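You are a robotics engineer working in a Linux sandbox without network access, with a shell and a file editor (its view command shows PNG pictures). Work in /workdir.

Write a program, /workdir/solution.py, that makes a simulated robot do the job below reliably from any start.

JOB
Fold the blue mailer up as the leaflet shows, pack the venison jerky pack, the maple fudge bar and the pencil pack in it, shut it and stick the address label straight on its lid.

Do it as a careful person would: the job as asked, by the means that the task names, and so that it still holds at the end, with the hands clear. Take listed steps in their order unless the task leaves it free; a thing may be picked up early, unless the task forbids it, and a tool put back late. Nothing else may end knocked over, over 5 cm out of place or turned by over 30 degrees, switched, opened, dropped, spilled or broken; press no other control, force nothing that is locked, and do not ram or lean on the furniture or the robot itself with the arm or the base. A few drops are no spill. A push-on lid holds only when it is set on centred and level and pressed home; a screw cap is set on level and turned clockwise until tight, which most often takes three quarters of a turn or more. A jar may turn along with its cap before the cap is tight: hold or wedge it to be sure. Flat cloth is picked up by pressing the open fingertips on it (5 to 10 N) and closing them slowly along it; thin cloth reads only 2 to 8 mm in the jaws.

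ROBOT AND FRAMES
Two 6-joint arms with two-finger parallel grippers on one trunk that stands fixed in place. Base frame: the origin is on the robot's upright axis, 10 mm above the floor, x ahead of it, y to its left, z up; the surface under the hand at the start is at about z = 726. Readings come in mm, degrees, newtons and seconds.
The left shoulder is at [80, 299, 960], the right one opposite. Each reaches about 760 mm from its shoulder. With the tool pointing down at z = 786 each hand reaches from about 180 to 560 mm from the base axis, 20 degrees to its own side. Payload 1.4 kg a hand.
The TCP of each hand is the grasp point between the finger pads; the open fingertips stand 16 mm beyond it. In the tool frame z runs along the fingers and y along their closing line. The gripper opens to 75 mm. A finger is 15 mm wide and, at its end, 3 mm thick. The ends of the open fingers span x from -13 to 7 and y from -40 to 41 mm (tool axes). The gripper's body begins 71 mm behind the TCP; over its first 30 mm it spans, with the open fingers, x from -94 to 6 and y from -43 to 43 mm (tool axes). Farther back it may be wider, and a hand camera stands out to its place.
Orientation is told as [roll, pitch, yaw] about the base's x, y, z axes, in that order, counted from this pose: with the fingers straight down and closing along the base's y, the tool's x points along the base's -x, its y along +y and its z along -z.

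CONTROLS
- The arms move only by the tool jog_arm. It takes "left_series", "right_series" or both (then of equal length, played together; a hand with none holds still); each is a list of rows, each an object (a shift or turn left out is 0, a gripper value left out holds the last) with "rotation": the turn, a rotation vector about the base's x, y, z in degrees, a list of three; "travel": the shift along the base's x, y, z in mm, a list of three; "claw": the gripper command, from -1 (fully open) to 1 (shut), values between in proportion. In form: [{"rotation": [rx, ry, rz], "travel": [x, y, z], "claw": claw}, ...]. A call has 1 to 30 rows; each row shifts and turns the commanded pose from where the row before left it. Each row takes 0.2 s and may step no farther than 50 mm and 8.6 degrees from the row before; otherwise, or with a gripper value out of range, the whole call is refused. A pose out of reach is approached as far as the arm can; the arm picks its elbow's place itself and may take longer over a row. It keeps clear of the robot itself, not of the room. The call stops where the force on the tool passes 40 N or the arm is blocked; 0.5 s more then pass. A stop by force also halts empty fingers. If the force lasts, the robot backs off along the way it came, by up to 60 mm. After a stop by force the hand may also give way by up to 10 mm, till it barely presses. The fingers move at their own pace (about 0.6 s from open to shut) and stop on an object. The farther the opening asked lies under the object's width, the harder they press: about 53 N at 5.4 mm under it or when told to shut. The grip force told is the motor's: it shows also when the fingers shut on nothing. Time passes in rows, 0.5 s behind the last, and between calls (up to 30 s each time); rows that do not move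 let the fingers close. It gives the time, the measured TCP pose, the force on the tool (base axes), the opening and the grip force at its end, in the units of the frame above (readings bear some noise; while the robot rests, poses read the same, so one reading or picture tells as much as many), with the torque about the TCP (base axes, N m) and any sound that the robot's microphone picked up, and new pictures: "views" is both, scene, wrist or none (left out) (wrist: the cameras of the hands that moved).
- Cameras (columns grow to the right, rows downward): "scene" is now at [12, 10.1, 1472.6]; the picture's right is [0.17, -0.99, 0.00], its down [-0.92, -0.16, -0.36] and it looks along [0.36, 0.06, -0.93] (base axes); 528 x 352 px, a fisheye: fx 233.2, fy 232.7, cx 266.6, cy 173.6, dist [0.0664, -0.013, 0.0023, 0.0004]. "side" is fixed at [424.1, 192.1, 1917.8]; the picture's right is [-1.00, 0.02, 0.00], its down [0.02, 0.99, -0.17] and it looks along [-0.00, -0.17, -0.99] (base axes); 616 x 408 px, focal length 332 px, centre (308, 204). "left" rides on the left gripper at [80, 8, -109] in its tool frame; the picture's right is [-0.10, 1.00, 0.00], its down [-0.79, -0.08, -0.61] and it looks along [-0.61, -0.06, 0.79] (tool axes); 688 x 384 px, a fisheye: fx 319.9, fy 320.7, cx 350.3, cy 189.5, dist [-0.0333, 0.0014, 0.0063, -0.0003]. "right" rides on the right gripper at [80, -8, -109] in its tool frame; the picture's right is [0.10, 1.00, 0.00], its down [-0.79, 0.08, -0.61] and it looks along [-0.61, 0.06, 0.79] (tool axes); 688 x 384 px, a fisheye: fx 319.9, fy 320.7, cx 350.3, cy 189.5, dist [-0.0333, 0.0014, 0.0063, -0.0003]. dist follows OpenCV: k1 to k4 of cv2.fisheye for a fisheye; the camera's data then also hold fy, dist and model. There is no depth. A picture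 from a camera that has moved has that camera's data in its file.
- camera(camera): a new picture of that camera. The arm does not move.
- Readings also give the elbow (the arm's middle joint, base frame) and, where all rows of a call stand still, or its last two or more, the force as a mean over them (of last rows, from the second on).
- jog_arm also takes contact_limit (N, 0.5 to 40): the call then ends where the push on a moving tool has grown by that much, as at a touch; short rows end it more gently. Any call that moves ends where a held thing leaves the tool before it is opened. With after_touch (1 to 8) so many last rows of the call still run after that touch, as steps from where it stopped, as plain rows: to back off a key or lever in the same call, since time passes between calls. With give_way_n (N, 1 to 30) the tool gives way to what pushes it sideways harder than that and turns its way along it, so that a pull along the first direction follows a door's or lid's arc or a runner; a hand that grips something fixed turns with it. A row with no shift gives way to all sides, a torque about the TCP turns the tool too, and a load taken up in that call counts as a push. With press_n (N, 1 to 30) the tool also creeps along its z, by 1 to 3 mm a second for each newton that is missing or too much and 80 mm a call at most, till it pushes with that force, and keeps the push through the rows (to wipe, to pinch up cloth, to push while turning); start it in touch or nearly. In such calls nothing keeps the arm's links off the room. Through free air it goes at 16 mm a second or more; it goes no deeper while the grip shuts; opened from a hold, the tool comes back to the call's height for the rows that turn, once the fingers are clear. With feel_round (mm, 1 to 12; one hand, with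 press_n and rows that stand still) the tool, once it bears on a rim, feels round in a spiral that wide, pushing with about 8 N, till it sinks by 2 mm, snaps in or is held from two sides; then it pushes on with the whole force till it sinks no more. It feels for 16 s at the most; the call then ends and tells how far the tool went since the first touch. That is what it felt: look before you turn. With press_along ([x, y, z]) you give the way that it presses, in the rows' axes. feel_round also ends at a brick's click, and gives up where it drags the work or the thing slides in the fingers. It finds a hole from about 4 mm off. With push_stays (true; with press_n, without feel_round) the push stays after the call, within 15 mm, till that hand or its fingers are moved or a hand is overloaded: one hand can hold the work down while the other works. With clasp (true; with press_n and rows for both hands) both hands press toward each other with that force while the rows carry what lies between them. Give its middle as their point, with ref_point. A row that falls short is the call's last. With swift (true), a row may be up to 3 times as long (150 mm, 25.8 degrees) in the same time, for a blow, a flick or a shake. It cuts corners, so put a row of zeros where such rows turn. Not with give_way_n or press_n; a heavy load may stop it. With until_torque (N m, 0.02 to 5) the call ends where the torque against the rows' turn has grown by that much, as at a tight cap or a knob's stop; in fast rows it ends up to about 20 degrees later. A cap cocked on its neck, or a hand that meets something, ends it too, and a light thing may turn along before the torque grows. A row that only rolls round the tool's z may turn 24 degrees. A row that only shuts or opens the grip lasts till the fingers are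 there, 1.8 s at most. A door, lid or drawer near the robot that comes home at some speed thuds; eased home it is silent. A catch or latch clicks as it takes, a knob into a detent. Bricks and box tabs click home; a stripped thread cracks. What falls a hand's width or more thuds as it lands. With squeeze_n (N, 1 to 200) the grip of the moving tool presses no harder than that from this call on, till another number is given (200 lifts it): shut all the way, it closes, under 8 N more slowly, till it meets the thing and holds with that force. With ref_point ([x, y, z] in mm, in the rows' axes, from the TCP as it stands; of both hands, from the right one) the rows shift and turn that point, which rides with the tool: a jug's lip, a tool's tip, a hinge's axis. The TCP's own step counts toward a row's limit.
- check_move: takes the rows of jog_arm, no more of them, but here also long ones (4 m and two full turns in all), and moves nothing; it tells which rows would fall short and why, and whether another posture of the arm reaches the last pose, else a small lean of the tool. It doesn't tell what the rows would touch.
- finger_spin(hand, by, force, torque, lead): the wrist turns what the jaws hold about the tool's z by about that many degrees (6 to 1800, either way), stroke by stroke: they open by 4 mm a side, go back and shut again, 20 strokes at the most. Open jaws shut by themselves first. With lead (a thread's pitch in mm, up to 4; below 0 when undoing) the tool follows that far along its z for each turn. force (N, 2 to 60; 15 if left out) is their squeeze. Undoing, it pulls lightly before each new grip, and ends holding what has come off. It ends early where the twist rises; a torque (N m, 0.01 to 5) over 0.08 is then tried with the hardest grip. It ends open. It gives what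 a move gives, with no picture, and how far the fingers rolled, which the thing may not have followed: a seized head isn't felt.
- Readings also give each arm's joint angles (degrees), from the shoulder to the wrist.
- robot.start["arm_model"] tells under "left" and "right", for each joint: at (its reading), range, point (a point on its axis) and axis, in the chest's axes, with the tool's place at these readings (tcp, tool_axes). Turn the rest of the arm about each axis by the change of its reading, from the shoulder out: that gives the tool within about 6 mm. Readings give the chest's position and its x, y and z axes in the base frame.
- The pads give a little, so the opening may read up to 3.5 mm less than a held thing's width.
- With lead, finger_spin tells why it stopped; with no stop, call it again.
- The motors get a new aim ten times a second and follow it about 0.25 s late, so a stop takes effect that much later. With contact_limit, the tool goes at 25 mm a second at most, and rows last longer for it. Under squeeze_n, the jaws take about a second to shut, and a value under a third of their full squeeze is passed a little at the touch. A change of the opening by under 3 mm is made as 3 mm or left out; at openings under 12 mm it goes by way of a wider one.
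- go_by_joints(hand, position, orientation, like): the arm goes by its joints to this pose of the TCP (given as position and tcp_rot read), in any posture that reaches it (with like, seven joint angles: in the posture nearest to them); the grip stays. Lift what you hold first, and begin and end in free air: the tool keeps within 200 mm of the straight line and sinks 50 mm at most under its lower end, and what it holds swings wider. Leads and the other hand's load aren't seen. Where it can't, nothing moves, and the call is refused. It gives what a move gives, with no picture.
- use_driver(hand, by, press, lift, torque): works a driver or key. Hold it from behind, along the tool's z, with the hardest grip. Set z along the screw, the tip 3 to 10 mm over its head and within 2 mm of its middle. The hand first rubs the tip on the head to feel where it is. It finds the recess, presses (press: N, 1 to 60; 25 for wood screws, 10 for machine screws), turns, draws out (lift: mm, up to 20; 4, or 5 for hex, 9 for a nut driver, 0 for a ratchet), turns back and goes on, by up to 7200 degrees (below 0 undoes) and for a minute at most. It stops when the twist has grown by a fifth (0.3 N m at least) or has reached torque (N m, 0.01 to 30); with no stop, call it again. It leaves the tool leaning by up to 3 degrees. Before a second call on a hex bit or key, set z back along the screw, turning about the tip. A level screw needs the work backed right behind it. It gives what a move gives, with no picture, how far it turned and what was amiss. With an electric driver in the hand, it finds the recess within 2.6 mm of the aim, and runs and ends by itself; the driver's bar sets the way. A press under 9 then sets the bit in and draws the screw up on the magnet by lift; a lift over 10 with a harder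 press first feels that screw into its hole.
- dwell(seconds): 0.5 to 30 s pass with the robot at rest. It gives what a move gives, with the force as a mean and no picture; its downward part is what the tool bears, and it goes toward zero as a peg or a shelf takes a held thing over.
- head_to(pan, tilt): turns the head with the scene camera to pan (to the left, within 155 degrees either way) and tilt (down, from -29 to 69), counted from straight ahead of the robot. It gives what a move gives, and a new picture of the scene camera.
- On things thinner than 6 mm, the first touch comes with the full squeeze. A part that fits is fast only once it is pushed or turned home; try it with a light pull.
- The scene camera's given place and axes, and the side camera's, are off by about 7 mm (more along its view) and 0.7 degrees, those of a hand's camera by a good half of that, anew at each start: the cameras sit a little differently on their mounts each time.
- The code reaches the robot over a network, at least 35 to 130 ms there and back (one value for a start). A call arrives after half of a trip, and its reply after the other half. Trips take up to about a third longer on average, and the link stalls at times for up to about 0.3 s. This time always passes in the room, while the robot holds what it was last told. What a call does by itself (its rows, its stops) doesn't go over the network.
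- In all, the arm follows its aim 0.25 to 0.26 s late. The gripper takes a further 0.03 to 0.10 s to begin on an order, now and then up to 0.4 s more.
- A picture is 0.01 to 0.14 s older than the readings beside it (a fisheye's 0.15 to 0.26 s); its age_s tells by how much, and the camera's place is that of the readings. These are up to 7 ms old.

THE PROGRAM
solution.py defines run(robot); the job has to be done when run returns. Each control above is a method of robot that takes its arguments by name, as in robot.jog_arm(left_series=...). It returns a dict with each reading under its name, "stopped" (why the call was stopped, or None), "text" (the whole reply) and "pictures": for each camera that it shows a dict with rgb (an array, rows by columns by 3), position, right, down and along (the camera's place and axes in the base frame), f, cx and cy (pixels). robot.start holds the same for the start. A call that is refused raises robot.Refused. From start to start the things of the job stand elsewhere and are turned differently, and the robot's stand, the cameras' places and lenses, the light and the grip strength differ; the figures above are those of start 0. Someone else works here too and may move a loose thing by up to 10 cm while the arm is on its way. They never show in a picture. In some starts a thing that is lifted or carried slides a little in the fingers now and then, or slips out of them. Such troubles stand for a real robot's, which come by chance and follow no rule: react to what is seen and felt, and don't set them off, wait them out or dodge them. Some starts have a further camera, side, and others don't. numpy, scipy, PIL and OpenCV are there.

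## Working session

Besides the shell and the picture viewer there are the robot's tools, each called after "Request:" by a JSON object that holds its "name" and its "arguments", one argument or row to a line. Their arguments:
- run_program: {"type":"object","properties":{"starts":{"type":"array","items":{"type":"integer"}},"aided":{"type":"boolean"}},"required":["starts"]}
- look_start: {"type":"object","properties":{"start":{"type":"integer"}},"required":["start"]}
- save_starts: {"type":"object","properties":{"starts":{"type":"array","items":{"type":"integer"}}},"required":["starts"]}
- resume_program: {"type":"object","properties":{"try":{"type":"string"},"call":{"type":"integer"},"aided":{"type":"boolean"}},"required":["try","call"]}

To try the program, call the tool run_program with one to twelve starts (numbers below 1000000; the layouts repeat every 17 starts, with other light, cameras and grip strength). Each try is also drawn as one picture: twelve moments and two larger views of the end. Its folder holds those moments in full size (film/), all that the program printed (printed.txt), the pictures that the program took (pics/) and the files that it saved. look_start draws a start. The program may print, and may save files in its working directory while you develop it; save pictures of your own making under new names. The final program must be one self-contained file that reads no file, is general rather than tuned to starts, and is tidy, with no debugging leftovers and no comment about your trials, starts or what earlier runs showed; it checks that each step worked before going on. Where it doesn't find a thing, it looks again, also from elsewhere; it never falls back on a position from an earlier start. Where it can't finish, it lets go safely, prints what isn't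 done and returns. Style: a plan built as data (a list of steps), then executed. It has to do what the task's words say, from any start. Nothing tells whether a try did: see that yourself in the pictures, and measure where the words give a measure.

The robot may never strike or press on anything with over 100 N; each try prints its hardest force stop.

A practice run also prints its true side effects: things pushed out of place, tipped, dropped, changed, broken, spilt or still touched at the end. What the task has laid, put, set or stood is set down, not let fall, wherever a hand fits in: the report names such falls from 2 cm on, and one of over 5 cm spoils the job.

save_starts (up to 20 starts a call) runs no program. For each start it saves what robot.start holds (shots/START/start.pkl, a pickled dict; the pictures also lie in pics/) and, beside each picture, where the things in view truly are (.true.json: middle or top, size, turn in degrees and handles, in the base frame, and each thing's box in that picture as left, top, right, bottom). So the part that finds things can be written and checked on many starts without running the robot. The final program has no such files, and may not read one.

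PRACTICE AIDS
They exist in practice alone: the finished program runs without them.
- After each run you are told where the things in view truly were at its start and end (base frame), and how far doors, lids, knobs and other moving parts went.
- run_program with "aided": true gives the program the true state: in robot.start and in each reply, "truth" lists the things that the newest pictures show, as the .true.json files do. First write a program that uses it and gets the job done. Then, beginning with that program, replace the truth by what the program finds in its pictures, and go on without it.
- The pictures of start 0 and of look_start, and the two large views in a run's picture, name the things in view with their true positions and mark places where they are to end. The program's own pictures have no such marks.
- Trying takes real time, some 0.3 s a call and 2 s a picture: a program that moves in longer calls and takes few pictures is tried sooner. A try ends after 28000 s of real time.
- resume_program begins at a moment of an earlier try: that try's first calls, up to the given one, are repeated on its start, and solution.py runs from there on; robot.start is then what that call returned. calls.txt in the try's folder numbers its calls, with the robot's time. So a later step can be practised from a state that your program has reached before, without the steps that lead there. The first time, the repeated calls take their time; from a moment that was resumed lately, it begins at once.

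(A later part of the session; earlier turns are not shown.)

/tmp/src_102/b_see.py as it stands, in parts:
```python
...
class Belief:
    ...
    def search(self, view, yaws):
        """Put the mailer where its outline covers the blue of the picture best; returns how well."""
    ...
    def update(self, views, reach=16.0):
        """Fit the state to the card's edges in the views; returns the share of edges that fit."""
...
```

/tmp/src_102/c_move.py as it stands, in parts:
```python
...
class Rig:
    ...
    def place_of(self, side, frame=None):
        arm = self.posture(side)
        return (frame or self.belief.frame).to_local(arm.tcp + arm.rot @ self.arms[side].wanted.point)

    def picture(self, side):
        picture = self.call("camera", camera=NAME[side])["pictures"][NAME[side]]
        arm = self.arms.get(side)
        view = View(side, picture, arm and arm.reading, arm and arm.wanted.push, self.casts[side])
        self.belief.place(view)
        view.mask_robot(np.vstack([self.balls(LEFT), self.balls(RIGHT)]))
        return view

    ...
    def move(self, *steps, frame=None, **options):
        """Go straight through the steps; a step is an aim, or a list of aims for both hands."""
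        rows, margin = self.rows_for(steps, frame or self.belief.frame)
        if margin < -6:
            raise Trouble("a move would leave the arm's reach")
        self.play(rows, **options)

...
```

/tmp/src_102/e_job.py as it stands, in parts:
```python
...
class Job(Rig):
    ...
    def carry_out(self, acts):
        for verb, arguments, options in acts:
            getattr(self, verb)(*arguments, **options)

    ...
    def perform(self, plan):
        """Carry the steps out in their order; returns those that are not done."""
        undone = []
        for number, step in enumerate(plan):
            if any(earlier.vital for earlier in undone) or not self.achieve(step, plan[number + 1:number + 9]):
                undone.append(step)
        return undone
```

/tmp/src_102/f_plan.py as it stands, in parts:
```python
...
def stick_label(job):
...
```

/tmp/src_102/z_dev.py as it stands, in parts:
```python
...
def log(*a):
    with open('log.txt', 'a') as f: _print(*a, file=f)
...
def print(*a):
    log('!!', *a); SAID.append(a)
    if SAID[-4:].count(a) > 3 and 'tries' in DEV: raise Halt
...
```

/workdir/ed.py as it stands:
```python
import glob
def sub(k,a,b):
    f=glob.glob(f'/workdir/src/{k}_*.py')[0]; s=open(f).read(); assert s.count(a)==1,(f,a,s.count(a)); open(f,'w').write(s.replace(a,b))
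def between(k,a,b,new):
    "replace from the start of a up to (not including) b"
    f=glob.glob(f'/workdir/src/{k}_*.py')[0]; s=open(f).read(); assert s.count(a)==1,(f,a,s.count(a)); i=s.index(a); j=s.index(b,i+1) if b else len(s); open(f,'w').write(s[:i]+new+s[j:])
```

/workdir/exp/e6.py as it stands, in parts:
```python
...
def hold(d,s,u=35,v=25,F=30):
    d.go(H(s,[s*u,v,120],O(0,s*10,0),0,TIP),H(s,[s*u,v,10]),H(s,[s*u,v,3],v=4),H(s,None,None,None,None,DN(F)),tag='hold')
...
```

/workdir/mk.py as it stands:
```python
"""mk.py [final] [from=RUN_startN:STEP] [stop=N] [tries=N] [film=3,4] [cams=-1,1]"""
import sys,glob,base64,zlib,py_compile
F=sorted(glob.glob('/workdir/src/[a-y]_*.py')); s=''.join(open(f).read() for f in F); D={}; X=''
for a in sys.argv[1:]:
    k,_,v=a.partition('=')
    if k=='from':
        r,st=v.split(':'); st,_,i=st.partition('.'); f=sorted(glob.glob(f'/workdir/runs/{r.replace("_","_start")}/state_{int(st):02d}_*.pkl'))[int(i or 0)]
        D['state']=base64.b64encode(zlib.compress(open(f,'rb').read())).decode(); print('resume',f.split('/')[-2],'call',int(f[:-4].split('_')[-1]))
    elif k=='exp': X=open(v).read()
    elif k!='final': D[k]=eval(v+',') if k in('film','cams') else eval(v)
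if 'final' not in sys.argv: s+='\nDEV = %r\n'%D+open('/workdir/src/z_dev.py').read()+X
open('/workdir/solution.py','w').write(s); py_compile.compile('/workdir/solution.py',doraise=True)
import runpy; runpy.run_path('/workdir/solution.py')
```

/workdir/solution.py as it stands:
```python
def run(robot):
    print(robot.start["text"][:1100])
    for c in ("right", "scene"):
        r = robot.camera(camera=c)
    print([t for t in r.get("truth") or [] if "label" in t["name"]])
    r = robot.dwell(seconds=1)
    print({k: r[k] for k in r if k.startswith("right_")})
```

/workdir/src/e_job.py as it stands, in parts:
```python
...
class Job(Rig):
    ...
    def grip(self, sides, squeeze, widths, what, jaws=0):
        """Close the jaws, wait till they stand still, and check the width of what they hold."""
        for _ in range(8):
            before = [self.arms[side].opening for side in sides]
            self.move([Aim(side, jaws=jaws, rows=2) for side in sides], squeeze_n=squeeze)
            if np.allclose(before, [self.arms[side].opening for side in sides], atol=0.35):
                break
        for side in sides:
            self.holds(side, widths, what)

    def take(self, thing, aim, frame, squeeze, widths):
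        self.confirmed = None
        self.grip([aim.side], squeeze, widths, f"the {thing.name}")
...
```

```bash
cd /workdir && sed -n '/^class Arm/,/^class Rig/p' src/c_move.py; sed -n '/^class Rig/,/    def play/p' src/c_move.py | head -60; sed -n '/    def settle/,/    def clearance_test/p' src/c_move.py | head -60
```

```text
class Arm:
    """What one arm was last asked to do, and the commands that make it do so."""

    def __init__(self, side, reply):
        self.side = side
        self.jaws = reply[NAME[side] + "_grip_width"]
        self.read(reply)
        self.wanted = Row(self.reading, NO_PUSH, self.jaws, TIP)
        self.lead = np.zeros(6)
        self.sent = self.pose
        self.adrift = False  # whether the robot's commanded pose may differ from the one sent

    def read(self, reply):
        self.pose = read_pose(reply, self.side)
        self.reading = inverse(self.side, *self.pose)[0]
        self.opening = reply[NAME[self.side] + "_grip_width"]
        self.force = np.array(reply[NAME[self.side] + "_ft_force"])
        self.torque = np.array(reply[NAME[self.side] + "_ft_torque"])

    def give_in(self):
        """After a stop the robot holds the pose that it reads."""
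        self.wanted = self.wanted._replace(reading=self.reading, push=NO_PUSH)
        self.sent, self.lead, self.jaws = self.pose, np.zeros(6), None

    @property
    def lag(self):
        """The way from where the hand is to where it should be."""
        return forward(self.side, self.wanted.reading).tcp - self.pose[0]

    def command(self, row):
        """The pose to command so that the soft joints come to the row's pose with its push, or as near as they may."""
        arm = forward(self.side, row.reading)
        torques = push_torques(arm, arm.tcp + arm.rot @ row.point, row.push)
        self.lead = np.clip(self.lead + (row.reading - self.wanted.reading) / 2, -SERVO_LAG, SERVO_LAG)
        joints = np.clip(row.reading + self.lead + torques / SERVO_STIFFNESS / RAD, *JOINT_RANGE.T)
        tcp, rot = forward(self.side, joints)[:2]
        for _ in range(10):
            if body_gaps(placed(hand_balls(round(max(row.jaws, self.opening))), tcp, rot)).min() > 3:
                break
            tcp[0] += 1.5
        return tcp, rot

    def step(self, row):
        """One row of jog_arm toward the given one, and whether it gets there."""
        tcp, rot = self.command(row)
        travel, rotation = tcp - self.sent[0], to_rotvec(rot @ self.sent[1].T)
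        excess = max(1, norm(travel) / 49, norm(rotation) / 8.4)
        travel, rotation = travel / excess, rotation / excess
        self.sent, self.wanted = (self.sent[0] + travel, from_rotvec(rotation) @ self.sent[1]), row
        step = {"travel": travel.tolist(), "rotation": rotation.tolist()}
        if row.jaws != self.jaws:
            self.jaws, step["claw"] = row.jaws, float(np.clip(1 - 2 * row.jaws / OPEN, -1, 1))
        return step, excess == 1

    def take_back(self, steps, shortfall):
        """The first of these steps has fallen short by so many mm, and the others have not been made."""
        shares = [min(1, shortfall / (norm(steps[0]["travel"]) + 1e-6))] + [1] * len(steps)
        for step, share in reversed([*zip(steps, shares)]):
            self.sent = (self.sent[0] - np.multiply(step["travel"], share),
                         from_rotvec(np.multiply(step["rotation"], -share)) @ self.sent[1])
        self.jaws, self.adrift = None, True


class Rig:
class Rig:
    """Both arms and the cameras, moved in true coordinates."""

    def __init__(self, robot):
        self.robot = robot
        self.arms = {side: Arm(side, robot.start) for side in SIDES}
        mounts = {}
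        for side, arm in self.arms.items():
            eye, axes = given_pose(robot.start["pictures"][NAME[side]])
            mounts[side] = (eye - arm.pose[0]) @ arm.pose[1], arm.pose[1].T @ axes
        self.belief = Belief(mounts)
        self.casts = dict.fromkeys(NAME, 1.0)
        self.clutter = Clutter(np.zeros(MAP.shape[:2]), 0)
        self.clicks = 0
        self.random = np.random.default_rng(0)

    def call(self, control, **arguments):
        try:
            reply = getattr(self.robot, control)(**arguments)
        except self.robot.Refused as refusal:
            raise Trouble(f"{control} was refused: {refusal}")
        if "left_position" in reply:
            for arm in self.arms.values():
                arm.read(reply)
        self.clicks += str(reply.get("heard")).count("click")
        return reply

    def posture(self, side):
        arm = self.arms[side]
        return forward(side, self.belief.from_reading(side, arm.reading, arm.wanted.push))

    def balls(self, side):
        return arm_balls(self.posture(side), hand_balls(round(self.arms[side].opening)))

    def place_of(self, side, frame=None):
        arm = self.posture(side)
        return (frame or self.belief.frame).to_local(arm.tcp + arm.rot @ self.arms[side].wanted.point)

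    def picture(self, side):
        picture = self.call("camera", camera=NAME[side])["pictures"][NAME[side]]
        arm = self.arms.get(side)
        view = View(side, picture, arm and arm.reading, arm and arm.wanted.push, self.casts[side])
        self.belief.place(view)
        view.mask_robot(np.vstack([self.balls(LEFT), self.balls(RIGHT)]))
        return view

    def play(self, rows, **options):
    def settle(self, side):
        """Bring the arm's commanded pose back to the one on record, from which short rows and pressing take it."""
        arm = self.arms[side]
        (tcp, rot), arm.adrift = arm.sent, False
        self.call("go_by_joints", hand=NAME[side], position=tcp.tolist(),
                  orientation=Rotation.from_matrix(rot @ TOOL_DOWN).as_euler("xyz", degrees=True).tolist())

    def resolve(self, aim, last, frame):
        """An aim's start and end in the base frame, each as place of the point, axes and push."""
        point = last.point if aim.point is None else np.array(aim.point, float)
        arm = forward(aim.side, self.belief.from_reading(aim.side, last.reading, last.push))
        start = arm.tcp + arm.rot @ point, arm.rot, last.push
        end = (start[0] if aim.at is None else frame.to_base(aim.at),
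               start[1] if aim.rot is None else frame.axes @ aim.rot,
               start[2] if aim.push is None else frame.axes @ aim.push)
        return start, end, last._replace(point=point, jaws=last.jaws if aim.jaws is None else aim.jaws)

    def rows_for(self, steps, frame):
        """Rows for straight moves through the steps, and the least margin of the joints."""
        last = {side: arm.wanted for side, arm in self.arms.items()}
        rows, margins = [], []
        for step in steps:
            aims = [step] if isinstance(step, Aim) else step
            legs = [(aim, *self.resolve(aim, last[aim.side], frame)) for aim in aims]
            count = int(np.ceil(max(
                max(aim.rows, norm(b[0] - a[0]) / aim.pace, norm(to_rotvec(b[1] @ a[1].T)) / 6, norm(b[2] - a[2]) / 9)
                for aim, a, b, _ in legs) - 0.02))
            for share in np.arange(1, count + 1) / count:
                for aim, a, b, row in legs:
                    rot = from_rotvec(share * to_rotvec(b[1] @ a[1].T)) @ a[1]
                    place, push = a[0] + share * (b[0] - a[0]), a[2] + share * (b[2] - a[2])
                    joints, margin = inverse(aim.side, place - rot @ row.point, rot)
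                    last[aim.side] = row._replace(reading=self.belief.to_reading(aim.side, joints, push), push=push)
                    margins.append(margin)
                rows.append({aim.side: last[aim.side] for aim in aims})
        return rows, min(margins)

    def move(self, *steps, frame=None, **options):
        """Go straight through the steps; a step is an aim, or a list of aims for both hands."""
        rows, margin = self.rows_for(steps, frame or self.belief.frame)
        if margin < -6:
            raise Trouble("a move would leave the arm's reach")
        self.play(rows, **options)

    def clearance_test(self, side, opening, load=NO_BALLS):
```

```bash
cd /workdir && cat > /tmp/e1.py <<'E'
from ed import *
sub('e','''        """Close the jaws, wait till they stand still, and check the width of what they hold."""
        for _ in range(8):
            before = [self.arms[side].opening for side in sides]
            self.move([Aim(side, jaws=jaws, rows=2) for side in sides], squeeze_n=squeeze)
''','''        """Close the jaws, wait till they stand still, and check the width of what they hold.
        A jolt that stops the call meanwhile matters only if a hand has backed off from it."""
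        places = [self.place_of(side) for side in sides]
        for _ in range(8):
            before = [self.arms[side].opening for side in sides]
            try:
                self.move([Aim(side, jaws=jaws, rows=2) for side in sides], squeeze_n=squeeze)
            except Trouble:
                if not np.allclose(places, [self.place_of(side) for side in sides], atol=6):
                    raise
''')
E
./py /tmp/e1.py; python3 mk.py
```

```text
(no output)
```

Request:
{"name": "run_program", "arguments": {
  "starts": [3013],
  "aided": true
}}

```text
start 3013: the program ran to its end; ended at 858 s after 447 calls; force stops 0; side effects: none; picture: runs/104_start3013/film.png
truly, at the start (base frame, mm): blue mailer middle [418.0, 33.0, 746.0], turned -85.0 degrees; venison jerky pack middle [652.0, 446.0, 757.0], turned 113.0 degrees; blue mailer inside top [422.0, 34.0, 748.0], turned -85.0 degrees; maple fudge bar middle [577.0, 417.0, 757.0], turned 111.0 degrees; pencil pack middle [502.0, 389.0, 757.0], turned 109.0 degrees; address label middle [393.0, -334.0, 820.0], turned -126.0 degrees; label feeder middle [425.0, -358.0, 782.0], turned -126.0 degrees; blue mailer right inner wall middle [435.0, -180.0, 746.0], turned to 0.0 degrees (shut 90.0, open 0.0); blue mailer right wall top middle [432.0, -141.0, 746.0], turned to 0.0 degrees (shut 90.0, open 0.0); blue mailer right front ear middle [334.0, -95.0, 746.0], turned to -0.0 degrees (shut 90.0, open 0.0); blue mailer left inner wall middle [400.0, 247.0, 746.0], turned to 0.0 degrees (shut 90.0, open 0.0); blue mailer right outer wall middle [429.0, -101.0, 746.0], turned to -0.0 degrees (shut 90.0, open 0.0); blue mailer left wall top middle [403.0, 208.0, 746.0], turned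 to 0.0 degrees (shut 90.0, open 0.0); blue mailer left front ear middle [314.0, 146.0, 746.0], turned to -0.0 degrees (shut 90.0, open 0.0); treat tray middle [577.0, 417.0, 749.0], turned 111.0 degrees; blue mailer right back ear middle [522.0, -80.0, 746.0], turned to 0.0 degrees (shut 90.0, open 0.0)
truly, at the end (base frame, mm): blue mailer middle [422.0, 20.0, 746.0], turned -83.0 degrees; venison jerky pack middle [429.0, 17.0, 772.0], turned 96.0 degrees; blue mailer inside top [426.0, 20.0, 748.0], turned -83.0 degrees; maple fudge bar middle [429.0, 18.0, 756.0], turned 96.0 degrees; pencil pack middle [431.0, 19.0, 788.0], turned -83.0 degrees; address label middle [423.0, -2.0, 819.0], turned -84.0 degrees; label feeder middle [425.0, -358.0, 782.0], turned -126.0 degrees; blue mailer left wall top middle [410.0, 114.0, 819.0], turned to 91.4 degrees (shut 90.0, open 0.0); blue mailer right wall top middle [435.0, -75.0, 819.0], turned to 92.3 degrees (shut 90.0, open 0.0); blue mailer right front ear middle [402.0, -79.0, 782.0], turned to 89.5 degrees (shut 90.0, open 0.0); blue mailer left outer wall middle [410.0, 117.0, 783.0], turned to 89.6 degrees (shut 90.0, open 0.0); blue mailer right outer wall middle [435.0, -78.0, 783.0], turned to 89.6 degrees (shut 90.0, open 0.0); treat tray middle [577.0, 417.0, 749.0], turned 111.0 degrees; blue mailer left back ear middle [442.0, 118.0, 781.0], turned to 89.5 degrees (shut 90.0, open 0.0); blue mailer left lid wing middle [413.0, 107.0, 790.0], turned to 89.2 degrees (shut 90.0, open 0.0); blue mailer left inner wall middle [411.0, 110.0, 783.0], turned to 88.0 degrees (shut 90.0, open 0.0)
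truly, parts that move: blue mailer right inner wall turns from 90 (shut) to 0 (open) degrees: 0 at the start, -0.1 to 107.1 on the way, 87.2 at the end; blue mailer right wall top turns from 90 (shut) to 0 (open) degrees: 0 at the start, -0.1 to 99.2 on the way, 92.3 at the end; blue mailer right front ear turns from 90 (shut) to 0 (open) degrees: -0 at the start, -27.9 to 143.2 on the way, 89.5 at the end; blue mailer left inner wall turns from 90 (shut) to 0 (open) degrees: 0 at the start, 0 to 106.6 on the way, 88 at the end; blue mailer right outer wall turns from 90 (shut) to 0 (open) degrees: -0 at the start, -0 to 90.3 on the way, 89.6 at the end; blue mailer left wall top turns from 90 (shut) to 0 (open) degrees: 0 at the start, 0 to 92.9 on the way, 91.4 at the end; blue mailer left front ear turns from 90 (shut) to 0 (open) degrees: -0 at the start, -27.9 to 144.3 on the way, 89.5 at the end; blue mailer right back ear turns from 90 (shut) to 0 (open) degrees: 0 at the start, 0 to 145.7 on the way, 89.5 at the end
```

```bash
cd /workdir && awk '/^== 21/{p=1} p' runs/104_start3013/log.txt | head -12 | cut -c1-150; cat > exp/jolt.py <<'E'

def experiment(job):
    robot = job.robot; job.doubted = []
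    job.arms = {s: Arm(s, robot.start) for s in SIDES}
    acts = stick_label(job); k = [a[0] for a in acts].index('take')
    a = job.arms[RIGHT]; a.opening = a.jaws = 24; a.wanted = a.wanted._replace(jaws=24, point=np.array([-8., 0, 16]))
    B = job.belief; v = job.picture(HEAD); B.search(v, np.arange(-20, 21, 5)); log('fit', B.update([v], 24)); job.earlier = B.mean.copy()
    class Once:
        first = True
        def __getattr__(s, n): return getattr(robot, n)
        def jog_arm(s, **k):
            if s.first: s.first = False; log('replayed stop'); return robot.start
            return robot.jog_arm(**k)
    job.robot = Once(); job.views = None
    job.carry_out(acts[k:])
    for step in job.perform(PLAN[21:]): print('Not done:', step.name)
E
python3 mk.py from=104_3013:21 exp=exp/jolt.py
```

```text
== 21 stick the address label on the lid  call 417 t798
   spare 22 lying 178
   419 spot addre r [-4.7 -2.4  0.1]
   420 t807 r [ 32.6 -76.1  41. ] err [-1.8 -1.5  0.5] F [ 0.1 -0.3  2.2] g 40.0
   421 spot addre r [-3.2 -1.9  0.5]
      422 addr[395, -336, 829] y-126 t0
   422 t813 r [ -2.7 -19.7  10.6] err [-2.7 -0.6 -0.3] F [ 1.2  1.5 -2.3] g 24.0
      423 addr[398, -338, 832] y-126 t0
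   423 t814 r [335.2 -87.9  84.8] err [-2.8  1.8 -0.1] F [ 2.2  0.9 -0.3] g 0.2
   424 t815 r [335.4 -87.9  84.8] err [-2.6  1.9 -0.1] F [0.7 1.  0.6] g 0.2
      425 addr[403, -342, 889] y-127 t64
      426 addr[403, -342, 897] y-127 t64
resume 104_start3013 call 417
```

Request:
{"name": "resume_program", "arguments": {
  "try": "102_start3013",
  "call": 428,
  "aided": true
}}

```text
start 3013: the program ran to its end; ended at 871 s after 25 calls; force stops 1, the hardest at 46 N; side effects: none; picture: runs/105_start3013/film.png
truly, at the start (base frame, mm): blue mailer middle [418.0, 33.0, 746.0], turned -85.0 degrees; venison jerky pack middle [652.0, 446.0, 757.0], turned 113.0 degrees; blue mailer inside top [422.0, 34.0, 748.0], turned -85.0 degrees; maple fudge bar middle [577.0, 417.0, 757.0], turned 111.0 degrees; pencil pack middle [502.0, 389.0, 757.0], turned 109.0 degrees; address label middle [393.0, -334.0, 820.0], turned -126.0 degrees; label feeder middle [425.0, -358.0, 782.0], turned -126.0 degrees; blue mailer right inner wall middle [435.0, -180.0, 746.0], turned to 0.0 degrees (shut 90.0, open 0.0); blue mailer right wall top middle [432.0, -141.0, 746.0], turned to 0.0 degrees (shut 90.0, open 0.0); blue mailer right front ear middle [334.0, -95.0, 746.0], turned to -0.0 degrees (shut 90.0, open 0.0); blue mailer left inner wall middle [400.0, 247.0, 746.0], turned to 0.0 degrees (shut 90.0, open 0.0); blue mailer right outer wall middle [429.0, -101.0, 746.0], turned to -0.0 degrees (shut 90.0, open 0.0); blue mailer left wall top middle [403.0, 208.0, 746.0], turned to 0.0 degrees (shut 90.0, open 0.0); blue mailer left front ear middle [314.0, 146.0, 746.0], turned to -0.0 degrees (shut 90.0, open 0.0); treat tray middle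 [577.0, 417.0, 749.0], turned 111.0 degrees; blue mailer right back ear middle [522.0, -80.0, 746.0], turned to 0.0 degrees (shut 90.0, open 0.0)
truly, at the end (base frame, mm): address label middle [443.0, 16.0, 819.0], turned -88.0 degrees; label feeder middle [425.0, -358.0, 782.0], turned -125.0 degrees; blue mailer right wall top middle [446.0, -59.0, 819.0], turned to 92.6 degrees (shut 90.0, open 0.0); blue mailer left wall top middle [441.0, 132.0, 820.0], turned to 84.9 degrees (shut 90.0, open 0.0); treat tray middle [577.0, 417.0, 749.0], turned 111.0 degrees; blue mailer right outer wall middle [446.0, -62.0, 783.0], turned to 89.6 degrees (shut 90.0, open 0.0); blue mailer left outer wall middle [441.0, 135.0, 783.0], turned to 89.6 degrees (shut 90.0, open 0.0); blue mailer right inner wall middle [446.0, -55.0, 783.0], turned to 86.9 degrees (shut 90.0, open 0.0); blue mailer left lid wing middle [443.0, 124.0, 790.0], turned to 89.2 degrees (shut 90.0, open 0.0); blue mailer lid middle [444.0, 36.0, 817.0], turned to 91.3 degrees (shut 90.0, open 0.0); blue mailer front wall middle [384.0, 35.0, 782.0], turned to 89.3 degrees (shut 90.0, open 0.0); blue mailer back wall middle [502.0, 38.0, 783.0], turned to 91.0 degrees (shut 90.0, open 0.0)
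truly, parts that move: blue mailer right inner wall turns from 90 (shut) to 0 (open) degrees: 0 at the start, 0 to 86.9 on the way, 86.9 at the end; blue mailer right wall top turns from 90 (shut) to 0 (open) degrees: 0 at the start, 0 to 92.6 on the way, 92.6 at the end; blue mailer right front ear turns from 90 (shut) to 0 (open) degrees: -0 at the start, -0 to 89.5 on the way, 89.5 at the end; blue mailer left inner wall turns from 90 (shut) to 0 (open) degrees: 0 at the start, 0 to 94.5 on the way, 94.5 at the end; blue mailer right outer wall turns from 90 (shut) to 0 (open) degrees: -0 at the start, -0 to 89.6 on the way, 89.6 at the end; blue mailer left wall top turns from 90 (shut) to 0 (open) degrees: 0 at the start, 0 to 84.9 on the way, 84.9 at the end; blue mailer left front ear turns from 90 (shut) to 0 (open) degrees: -0 at the start, -0 to -0 on the way, -0 at the end; blue mailer right back ear turns from 90 (shut) to 0 (open) degrees: 0 at the start, 0 to 0 on the way, 0 at the end
```

```bash
cd /workdir && grep "!!\|replayed" runs/105_start3013/log.txt | cut -c1-150; python3 mk.py final && cp solution.py /tmp/solution_final_v3.py && rm -rf /tmp/src_106 && cp -r src /tmp/src_106 && md5sum solution.py && diff /tmp/solution_final_v2.py solution.py | grep -c '^[<>]'; grep -c "DEV\|pickle\|\"truth\"\|open(" solution.py
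```

```text
replayed stop
!! END t871 clicks 2 ven[18, -15, 26] y4 t0 map[17, -15, 10] y4 t0 pen[16, -13, 42] y5 t0 add[19, -1, 73] y0 t2 liw=94 lwt=85
73421d0e957c70b734ff2d510c6d2b41  solution.py
10
0
```

Request:
{"name": "run_program", "arguments": {
  "starts": [3024,3025,3026,3027,3028,3029,3030,3031,3032,3033,3034,3035]
}}

```text
start 3024: the program ran to its end; ended at 924 s after 479 calls; force stops 0; side effects: none; picture: runs/106_start3024/film.png
truly, at the start (base frame, mm): blue mailer middle [423.0, -10.0, 731.0], turned -82.0 degrees; venison jerky pack middle [531.0, 293.0, 741.0], turned -62.0 degrees; blue mailer inside top [427.0, -9.0, 732.0], turned -82.0 degrees; maple fudge bar middle [603.0, 328.0, 741.0], turned -64.0 degrees; pencil pack middle [675.0, 363.0, 741.0], turned -66.0 degrees; address label middle [422.0, -466.0, 804.0], turned -98.0 degrees; blue mailer right front ear middle [347.0, -143.0, 731.0], turned to -0.0 degrees (shut 90.0, open 0.0); blue mailer front wall middle [329.0, -23.0, 731.0], turned to 0.0 degrees (shut 90.0, open 0.0); blue mailer right outer wall middle [442.0, -143.0, 731.0], turned to -0.0 degrees (shut 90.0, open 0.0); blue mailer right wall top middle [447.0, -183.0, 731.0], turned to 0.0 degrees (shut 90.0, open 0.0); blue mailer right inner wall middle [453.0, -222.0, 731.0], turned to 0.0 degrees (shut 90.0, open 0.0); blue mailer left front ear middle [313.0, 98.0, 731.0], turned to -0.0 degrees (shut 90.0, open 0.0); blue mailer right back ear middle [533.0, -117.0, 731.0], turned to 0.0 degrees (shut 90.0, open 0.0); blue mailer back wall middle [518.0, 4.0, 731.0], turned to -0.0 degrees (shut 90.0, open 0.0); blue mailer left outer wall middle [404.0, 124.0, 731.0],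 turned to -0.0 degrees (shut 90.0, open 0.0); blue mailer left wall top middle [399.0, 164.0, 731.0], turned to 0.0 degrees (shut 90.0, open 0.0)
truly, at the end (base frame, mm): blue mailer middle [451.0, -4.0, 731.0], turned -79.0 degrees; venison jerky pack middle [458.0, -2.0, 740.0], turned -79.0 degrees; blue mailer inside top [455.0, -4.0, 732.0], turned -79.0 degrees; maple fudge bar middle [455.0, -6.0, 756.0], turned -79.0 degrees; pencil pack middle [456.0, -3.0, 772.0], turned -79.0 degrees; address label middle [452.0, -29.0, 803.0], turned -80.0 degrees; label feeder middle [462.0, -472.0, 767.0], turned -98.0 degrees; blue mailer left wall top middle [433.0, 89.0, 804.0], turned to 93.3 degrees (shut 90.0, open 0.0); blue mailer right wall top middle [469.0, -98.0, 804.0], turned to 91.8 degrees (shut 90.0, open 0.0); blue mailer left outer wall middle [432.0, 92.0, 768.0], turned to 89.6 degrees (shut 90.0, open 0.0); blue mailer right front ear middle [436.0, -104.0, 766.0], turned to 89.5 degrees (shut 90.0, open 0.0); treat tray middle [603.0, 328.0, 734.0], turned -64.0 degrees; blue mailer left back ear middle [464.0, 95.0, 766.0], turned to 89.5 degrees (shut 90.0, open 0.0); blue mailer left lid wing middle [436.0, 82.0, 774.0], turned to 89.0 degrees (shut 90.0, open 0.0); blue mailer left inner wall middle [433.0, 85.0, 768.0], turned to 86.2 degrees (shut 90.0, open 0.0); blue mailer left front ear middle [400.0, 83.0, 766.0], turned to 89.5 degrees (shut 90.0, open 0.0)
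truly, parts that move: blue mailer right front ear turns from 90 (shut) to 0 (open) degrees: -0 at the start, -27.9 to 143.5 on the way, 89.5 at the end; blue mailer front wall turns from 90 (shut) to 0 (open) degrees: 0 at the start, 0 to 147.2 on the way, 89.3 at the end; blue mailer right outer wall turns from 90 (shut) to 0 (open) degrees: -0 at the start, -0 to 90.3 on the way, 89.6 at the end; blue mailer right wall top turns from 90 (shut) to 0 (open) degrees: 0 at the start, 0 to 99 on the way, 91.8 at the end; blue mailer right inner wall turns from 90 (shut) to 0 (open) degrees: 0 at the start, 0 to 105.6 on the way, 87.7 at the end; blue mailer left front ear turns from 90 (shut) to 0 (open) degrees: -0 at the start, -27.9 to 143.5 on the way, 89.5 at the end; blue mailer right back ear turns from 90 (shut) to 0 (open) degrees: 0 at the start, 0 to 147.3 on the way, 89.5 at the end; blue mailer back wall turns from 90 (shut) to 0 (open) degrees: -0 at the start, -0 to 91.3 on the way, 91 at the end

start 3025: the program ran to its end; ended at 962 s after 493 calls; force stops 0; side effects: none; picture: runs/106_start3025/film.png
truly, at the start (base frame, mm): blue mailer middle [315.0, -69.0, 745.0], turned -73.0 degrees; venison jerky pack middle [536.0, 314.0, 755.0], turned 75.0 degrees; blue mailer inside top [319.0, -68.0, 746.0], turned -73.0 degrees; maple fudge bar middle [460.0, 337.0, 755.0], turned 73.0 degrees; pencil pack middle [383.0, 360.0, 755.0], turned 71.0 degrees; address label middle [352.0, -402.0, 818.0], turned -104.0 degrees; blue mailer front wall middle [224.0, -98.0, 745.0], turned to 0.0 degrees (shut 90.0, open 0.0); blue mailer left front ear middle [189.0, 19.0, 745.0], turned to -0.0 degrees (shut 90.0, open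 0.0); blue mailer left outer wall middle [275.0, 60.0, 745.0], turned to -0.0 degrees (shut 90.0, open 0.0); blue mailer back wall middle [406.0, -41.0, 745.0], turned to -0.0 degrees (shut 90.0, open 0.0); blue mailer right front ear middle [261.0, -213.0, 745.0], turned to -0.0 degrees (shut 90.0, open 0.0); blue mailer right outer wall middle [355.0, -198.0, 745.0], turned to -0.0 degrees (shut 90.0, open 0.0); blue mailer left wall top middle [263.0, 98.0, 745.0], turned to 0.0 degrees (shut 90.0, open 0.0); blue mailer left inner wall middle [251.0, 135.0, 745.0], turned to 0.0 degrees (shut 90.0, open 0.0); blue mailer left back ear middle [369.0, 75.0, 745.0], turned to 0.0 degrees (shut 90.0, open 0.0); blue mailer right back ear middle [441.0, -157.0, 745.0], turned to 0.0 degrees (shut 90.0, open 0.0)
truly, at the end (base frame, mm): blue mailer middle [421.0, 21.0, 745.0], turned -87.0 degrees; venison jerky pack middle [428.0, 21.0, 754.0], turned -87.0 degrees; blue mailer inside top [425.0, 21.0, 746.0], turned -87.0 degrees; maple fudge bar middle [429.0, 22.0, 770.0], turned -85.0 degrees; pencil pack middle [427.0, 23.0, 786.0], turned -86.0 degrees; address label middle [419.0, -4.0, 817.0], turned -89.0 degrees; label feeder middle [391.0, -412.0, 781.0], turned -104.0 degrees; treat tray middle [460.0, 337.0, 748.0], turned 73.0 degrees; blue mailer left wall top middle [415.0, 116.0, 818.0], turned to 89.7 degrees (shut 90.0, open 0.0); blue mailer right wall top middle [426.0, -74.0, 818.0], turned to 90.6 degrees (shut 90.0, open 0.0); blue mailer left outer wall middle [415.0, 119.0, 781.0], turned to 89.6 degrees (shut 90.0, open 0.0); blue mailer right front ear middle [393.0, -76.0, 780.0], turned to 89.5 degrees (shut 90.0, open 0.0); blue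 mailer right outer wall middle [426.0, -78.0, 781.0], turned to 89.6 degrees (shut 90.0, open 0.0); blue mailer left front ear middle [382.0, 114.0, 780.0], turned to 89.5 degrees (shut 90.0, open 0.0); blue mailer left lid wing middle [417.0, 108.0, 788.0], turned to 89.2 degrees (shut 90.0, open 0.0); blue mailer left inner wall middle [415.0, 112.0, 782.0], turned to 89.7 degrees (shut 90.0, open 0.0)
truly, parts that move: blue mailer front wall turns from 90 (shut) to 0 (open) degrees: 0 at the start, 0 to 151.4 on the way, 89.3 at the end; blue mailer left front ear turns from 90 (shut) to 0 (open) degrees: -0 at the start, -45.1 to 142.9 on the way, 89.5 at the end; blue mailer left outer wall turns from 90 (shut) to 0 (open) degrees: -0 at the start, -0 to 90.3 on the way, 89.6 at the end; blue mailer back wall turns from 90 (shut) to 0 (open) degrees: -0 at the start, -0 to 91 on the way, 91 at the end; blue mailer right front ear turns from 90 (shut) to 0 (open) degrees: -0 at the start, -45.1 to 144.3 on the way, 89.5 at the end; blue mailer right outer wall turns from 90 (shut) to 0 (open) degrees: -0 at the start, -0.5 to 90.3 on the way, 89.6 at the end; blue mailer left wall top turns from 90 (shut) to 0 (open) degrees: 0 at the start, 0 to 95.2 on the way, 89.7 at the end; blue mailer left inner wall turns from 90 (shut) to 0 (open) degrees: 0 at the start, 0 to 108.4 on the way, 89.7 at the end

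start 3026: the program ran to its end; ended at 901 s after 465 calls; force stops 0; side effects: none; picture: runs/106_start3026/film.png
truly, at the start (base frame, mm): blue mailer middle [344.0, 66.0, 740.0], turned -126.0 degrees; venison jerky pack middle [338.0, 408.0, 750.0], turned -72.0 degrees; blue mailer inside top [347.0, 64.0, 741.0], turned -126.0 degrees; maple fudge bar middle [415.0, 430.0, 750.0], turned -74.0 degrees; pencil pack middle [492.0, 452.0, 750.0], turned -76.0 degrees; address label middle [300.0, -380.0, 813.0], turned -94.0 degrees; blue mailer right outer wall middle [265.0, -43.0, 740.0], turned to -0.0 degrees (shut 90.0, open 0.0); blue mailer right wall top middle [241.0, -76.0, 740.0], turned to 0.0 degrees (shut 90.0, open 0.0); blue mailer right front ear middle [196.0, 23.0, 740.0], turned to -0.0 degrees (shut 90.0, open 0.0); blue mailer right inner wall middle [218.0, -107.0, 740.0], turned to 0.0 degrees (shut 90.0, open 0.0); blue mailer right back ear middle [349.0, -87.0, 740.0], turned to 0.0 degrees (shut 90.0, open 0.0); blue mailer front wall middle [266.0, 122.0, 740.0], turned to 0.0 degrees (shut 90.0, open 0.0); blue mailer back wall middle [421.0, 10.0, 740.0], turned to -0.0 degrees (shut 90.0, open 0.0); blue mailer right lid wing middle [430.0, -137.0, 740.0], turned to 0.0 degrees (shut 90.0, open 0.0); blue mailer lid middle [497.0, -44.0, 740.0], turned to -0.0 degrees (shut 90.0, open 0.0); blue mailer left front ear middle [338.0, 220.0, 740.0], turned to -0.0 degrees (shut 90.0, open 0.0)
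truly, at the end (base frame, mm): blue mailer middle [417.0, -12.0, 740.0], turned -89.0 degrees; venison jerky pack middle [424.0, -7.0, 749.0], turned 91.0 degrees; blue mailer inside top [421.0, -12.0, 741.0], turned -89.0 degrees; maple fudge bar middle [422.0, -8.0, 765.0], turned 91.0 degrees; pencil pack middle [424.0, -9.0, 781.0], turned 91.0 degrees; address label middle [416.0, -36.0, 812.0], turned -91.0 degrees; label feeder middle [340.0, -383.0, 776.0], turned -94.0 degrees; treat tray middle [415.0, 430.0, 743.0], turned -74.0 degrees; blue mailer left wall top middle [416.0, 83.0, 813.0], turned to 91.7 degrees (shut 90.0, open 0.0); blue mailer right wall top middle [418.0, -107.0, 813.0], turned to 91.9 degrees (shut 90.0, open 0.0); blue mailer left outer wall middle [416.0, 86.0, 777.0], turned to 89.6 degrees (shut 90.0, open 0.0); blue mailer right outer wall middle [418.0, -111.0, 777.0], turned to 89.6 degrees (shut 90.0, open 0.0); blue mailer right front ear middle [385.0, -108.0, 775.0], turned to 89.5 degrees (shut 90.0, open 0.0); blue mailer left front ear middle [383.0, 83.0, 775.0], turned to 89.5 degrees (shut 90.0, open 0.0); blue mailer left lid wing middle [417.0, 75.0, 783.0], turned to 89.2 degrees (shut 90.0, open 0.0); blue mailer left inner wall middle [416.0, 79.0, 777.0], turned to 87.8 degrees (shut 90.0, open 0.0)
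truly, parts that move: blue mailer right outer wall turns from 90 (shut) to 0 (open) degrees: -0 at the start, -0 to 90.3 on the way, 89.6 at the end; blue mailer right wall top turns from 90 (shut) to 0 (open) degrees: 0 at the start, 0 to 99.1 on the way, 91.9 at the end; blue mailer right front ear turns from 90 (shut) to 0 (open) degrees: -0 at the start, -38.8 to 143.6 on the way, 89.5 at the end; blue mailer right inner wall turns from 90 (shut) to 0 (open) degrees: 0 at the start, 0 to 103.2 on the way, 87.5 at the end; blue mailer right back ear turns from 90 (shut) to 0 (open) degrees: 0 at the start, 0 to 146.8 on the way, 89.5 at the end; blue mailer front wall turns from 90 (shut) to 0 (open) degrees: 0 at the start, 0 to 149.9 on the way, 89.3 at the end; blue mailer back wall turns from 90 (shut) to 0 (open) degrees: -0 at the start, -0 to 91.9 on the way, 91 at the end; blue mailer right lid wing turns from 90 (shut) to 0 (open) degrees: 0 at the start, 0 to 91.9 on the way, 89.2 at the end

start 3027: the program ran to its end; ended at 988 s after 507 calls; force stops 0; side effects: none; picture: runs/106_start3027/film.png
truly, at the start (base frame, mm): blue mailer middle [377.0, -14.0, 727.0], turned -138.0 degrees; venison jerky pack middle [362.0, 382.0, 738.0], turned -142.0 degrees; blue mailer inside top [380.0, -17.0, 729.0], turned -138.0 degrees; maple fudge bar middle [410.0, 317.0, 738.0], turned -144.0 degrees; pencil pack middle [457.0, 253.0, 738.0], turned -146.0 degrees; address label middle [345.0, -442.0, 801.0], turned -89.0 degrees; blue mailer right outer wall middle [277.0, -105.0, 727.0], turned to -0.0 degrees (shut 90.0, open 0.0); blue mailer right wall top middle [248.0, -132.0, 727.0], turned to 0.0 degrees (shut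 90.0, open 0.0); blue mailer right front ear middle [224.0, -26.0, 727.0], turned to -0.0 degrees (shut 90.0, open 0.0); blue mailer right inner wall middle [219.0, -158.0, 727.0], turned to 0.0 degrees (shut 90.0, open 0.0); blue mailer right back ear middle [351.0, -166.0, 727.0], turned to 0.0 degrees (shut 90.0, open 0.0); blue mailer front wall middle [313.0, 56.0, 727.0], turned to 0.0 degrees (shut 90.0, open 0.0); blue mailer back wall middle [441.0, -85.0, 727.0], turned to -0.0 degrees (shut 90.0, open 0.0); treat tray middle [410.0, 317.0, 730.0], turned -144.0 degrees; blue mailer right lid wing middle [420.0, -231.0, 727.0], turned to 0.0 degrees (shut 90.0, open 0.0); blue mailer lid middle [505.0, -155.0, 727.0], turned to -0.0 degrees (shut 90.0, open 0.0)
truly, at the end (base frame, mm): blue mailer middle [416.0, -5.0, 727.0], turned -90.0 degrees; venison jerky pack middle [423.0, -4.0, 737.0], turned 90.0 degrees; blue mailer inside top [420.0, -5.0, 729.0], turned -90.0 degrees; maple fudge bar middle [421.0, -7.0, 753.0], turned 89.0 degrees; pencil pack middle [421.0, -9.0, 769.0], turned 90.0 degrees; address label middle [420.0, -33.0, 800.0], turned -93.0 degrees; label feeder middle [386.0, -442.0, 763.0], turned -89.0 degrees; treat tray middle [410.0, 317.0, 730.0], turned -144.0 degrees; blue mailer left wall top middle [417.0, 90.0, 800.0], turned to 89.2 degrees (shut 90.0, open 0.0); blue mailer right wall top middle [415.0, -100.0, 800.0], turned to 89.6 degrees (shut 90.0, open 0.0); blue mailer left outer wall middle [417.0, 93.0, 764.0], turned to 89.6 degrees (shut 90.0, open 0.0); blue mailer left front ear middle [384.0, 90.0, 763.0], turned to 89.5 degrees (shut 90.0, open 0.0); blue mailer right outer wall middle [415.0, -104.0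, 764.0], turned to 89.6 degrees (shut 90.0, open 0.0); blue mailer left lid wing middle [418.0, 82.0, 771.0], turned to 89.1 degrees (shut 90.0, open 0.0); blue mailer left inner wall middle [417.0, 86.0, 765.0], turned to 90.3 degrees (shut 90.0, open 0.0); blue mailer right front ear middle [382.0, -100.0, 763.0], turned to 89.5 degrees (shut 90.0, open 0.0)
truly, parts that move: blue mailer right outer wall turns from 90 (shut) to 0 (open) degrees: -0 at the start, -0 to 90.3 on the way, 89.6 at the end; blue mailer right wall top turns from 90 (shut) to 0 (open) degrees: 0 at the start, 0 to 99.2 on the way, 89.6 at the end; blue mailer right front ear turns from 90 (shut) to 0 (open) degrees: -0 at the start, -26.5 to 144.1 on the way, 89.5 at the end; blue mailer right inner wall turns from 90 (shut) to 0 (open) degrees: 0 at the start, 0 to 103.9 on the way, 89.8 at the end; blue mailer right back ear turns from 90 (shut) to 0 (open) degrees: 0 at the start, 0 to 143.4 on the way, 89.5 at the end; blue mailer front wall turns from 90 (shut) to 0 (open) degrees: 0 at the start, 0 to 146.2 on the way, 89.3 at the end; blue mailer back wall turns from 90 (shut) to 0 (open) degrees: -0 at the start, -0 to 91 on the way, 91 at the end; blue mailer right lid wing turns from 90 (shut) to 0 (open) degrees: 0 at the start, 0 to 92.2 on the way, 89.2 at the end
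pack the maple fudge bar: the maple fudge bar is not where it was

start 3028: the program ran to its end; ended at 1112 s after 547 calls; force stops 0; side effects: none; picture: runs/106_start3028/film.png
truly, at the start (base frame, mm): blue mailer middle [453.0, -109.0, 733.0], turned -42.0 degrees; venison jerky pack middle [606.0, 253.0, 743.0], turned 99.0 degrees; blue mailer inside top [456.0, -106.0, 734.0], turned -42.0 degrees; maple fudge bar middle [527.0, 243.0, 743.0], turned 97.0 degrees; pencil pack middle [448.0, 234.0, 743.0], turned 95.0 degrees; address label middle [404.0, -452.0, 806.0], turned -102.0 degrees; blue mailer left front ear middle [300.0, -96.0, 733.0], turned to -0.0 degrees (shut 90.0, open 0.0); blue mailer front wall middle [389.0, -179.0, 733.0], turned to 0.0 degrees (shut 90.0, open 0.0); blue mailer left outer wall middle [354.0, -17.0, 733.0], turned to -0.0 degrees (shut 90.0, open 0.0); blue mailer left wall top middle [324.0, 10.0, 733.0], turned to 0.0 degrees (shut 90.0, open 0.0); blue mailer left inner wall middle [295.0, 36.0, 733.0], turned to 0.0 degrees (shut 90.0, open 0.0); blue mailer right front ear middle [479.0, -260.0, 733.0], turned to -0.0 degrees (shut 90.0, open 0.0); blue mailer left back ear middle [427.0, 43.0, 733.0], turned to 0.0 degrees (shut 90.0, open 0.0); blue mailer back wall middle [518.0, -38.0, 733.0], turned to -0.0 degrees (shut 90.0, open 0.0); blue mailer right outer wall middle [553.0, -200.0, 733.0], turned to -0.0 degrees (shut 90.0, open 0.0); blue mailer right wall top middle [582.0, -227.0, 733.0], turned to 0.0 degrees (shut 90.0, open 0.0)
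truly, at the end (base frame, mm): blue mailer middle [424.0, -18.0, 733.0], turned -91.0 degrees; venison jerky pack middle [431.0, -16.0, 742.0], turned 90.0 degrees; blue mailer inside top [428.0, -18.0, 734.0], turned -91.0 degrees; maple fudge bar middle [431.0, -15.0, 758.0], turned -91.0 degrees; pencil pack middle [432.0, -14.0, 774.0], turned -91.0 degrees; address label middle [421.0, -44.0, 805.0], turned -92.0 degrees; label feeder middle [444.0, -460.0, 769.0], turned -102.0 degrees; treat tray middle [531.0, 243.0, 736.0], turned 98.0 degrees; blue mailer left wall top middle [425.0, 77.0, 806.0], turned to 89.4 degrees (shut 90.0, open 0.0); blue mailer right wall top middle [423.0, -113.0, 806.0], turned to 90.7 degrees (shut 90.0, open 0.0); blue mailer left outer wall middle [425.0, 81.0, 770.0], turned to 89.6 degrees (shut 90.0, open 0.0); blue mailer left front ear middle [392.0, 77.0, 768.0], turned to 89.5 degrees (shut 90.0, open 0.0); blue mailer right outer wall middle [423.0, -117.0, 770.0], turned to 89.6 degrees (shut 90.0, open 0.0); blue mailer right front ear middle [390.0, -113.0, 768.0], turned to 89.5 degrees (shut 90.0, open 0.0); blue mailer left lid wing middle [426.0, 69.0, 776.0], turned to 89.2 degrees (shut 90.0, open 0.0); blue mailer left inner wall middle [425.0, 73.0, 770.0], turned to 90.0 degrees (shut 90.0, open 0.0)
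truly, parts that move: blue mailer left front ear turns from 90 (shut) to 0 (open) degrees: -0 at the start, -17.7 to 143.6 on the way, 89.5 at the end; blue mailer front wall turns from 90 (shut) to 0 (open) degrees: 0 at the start, 0 to 143 on the way, 89.3 at the end; blue mailer left outer wall turns from 90 (shut) to 0 (open) degrees: -0 at the start, -0 to 90.3 on the way, 89.6 at the end; blue mailer left wall top turns from 90 (shut) to 0 (open) degrees: 0 at the start, 0 to 92.9 on the way, 89.4 at the end; blue mailer left inner wall turns from 90 (shut) to 0 (open) degrees: 0 at the start, 0 to 111 on the way, 90 at the end; blue mailer right front ear turns from 90 (shut) to 0 (open) degrees: -0 at the start, -17.7 to 144.4 on the way, 89.5 at the end; blue mailer left back ear turns from 90 (shut) to 0 (open) degrees: 0 at the start, 0 to 148.8 on the way, 89.5 at the end; blue mailer back wall turns from 90 (shut) to 0 (open) degrees: -0 at the start, -0 to 91.8 on the way, 91 at the end
pack the venison jerky pack: the left hand does not hold the venison jerky pack

start 3029: the program ran to its end; ended at 1336 s after 750 calls; force stops 0; side effects: none; picture: runs/106_start3029/film.png
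truly, at the start (base frame, mm): blue mailer middle [375.0, 26.0, 732.0], turned -102.0 degrees; venison jerky pack middle [339.0, 407.0, 742.0], turned -55.0 degrees; blue mailer inside top [379.0, 25.0, 733.0], turned -102.0 degrees; maple fudge bar middle [406.0, 450.0, 742.0], turned -57.0 degrees; pencil pack middle [473.0, 494.0, 742.0], turned -59.0 degrees; address label middle [373.0, -387.0, 805.0], turned -59.0 degrees; blue mailer front wall middle [282.0, 47.0, 732.0], turned to 0.0 degrees (shut 90.0, open 0.0); blue mailer right front ear middle [257.0, -72.0, 732.0], turned to -0.0 degrees (shut 90.0, open 0.0); blue mailer right outer wall middle [346.0, -106.0, 732.0], turned to -0.0 degrees (shut 90.0, open 0.0); blue mailer left front ear middle [309.0, 165.0, 732.0], turned to -0.0 degrees (shut 90.0, open 0.0); blue mailer right wall top middle [337.0, -144.0, 732.0], turned to 0.0 degrees (shut 90.0, open 0.0); blue mailer left outer wall middle [404.0, 158.0, 732.0], turned to -0.0 degrees (shut 90.0, open 0.0); blue mailer back wall middle [468.0, 6.0, 732.0], turned to -0.0 degrees (shut 90.0, open 0.0); blue mailer right inner wall middle [329.0, -183.0, 732.0], turned to 0.0 degrees (shut 90.0, open 0.0); blue mailer left inner wall middle [421.0, 235.0, 732.0], turned to 0.0 degrees (shut 90.0, open 0.0); blue mailer right back ear middle [441.0, -113.0, 732.0], turned to 0.0 degrees (shut 90.0, open 0.0)
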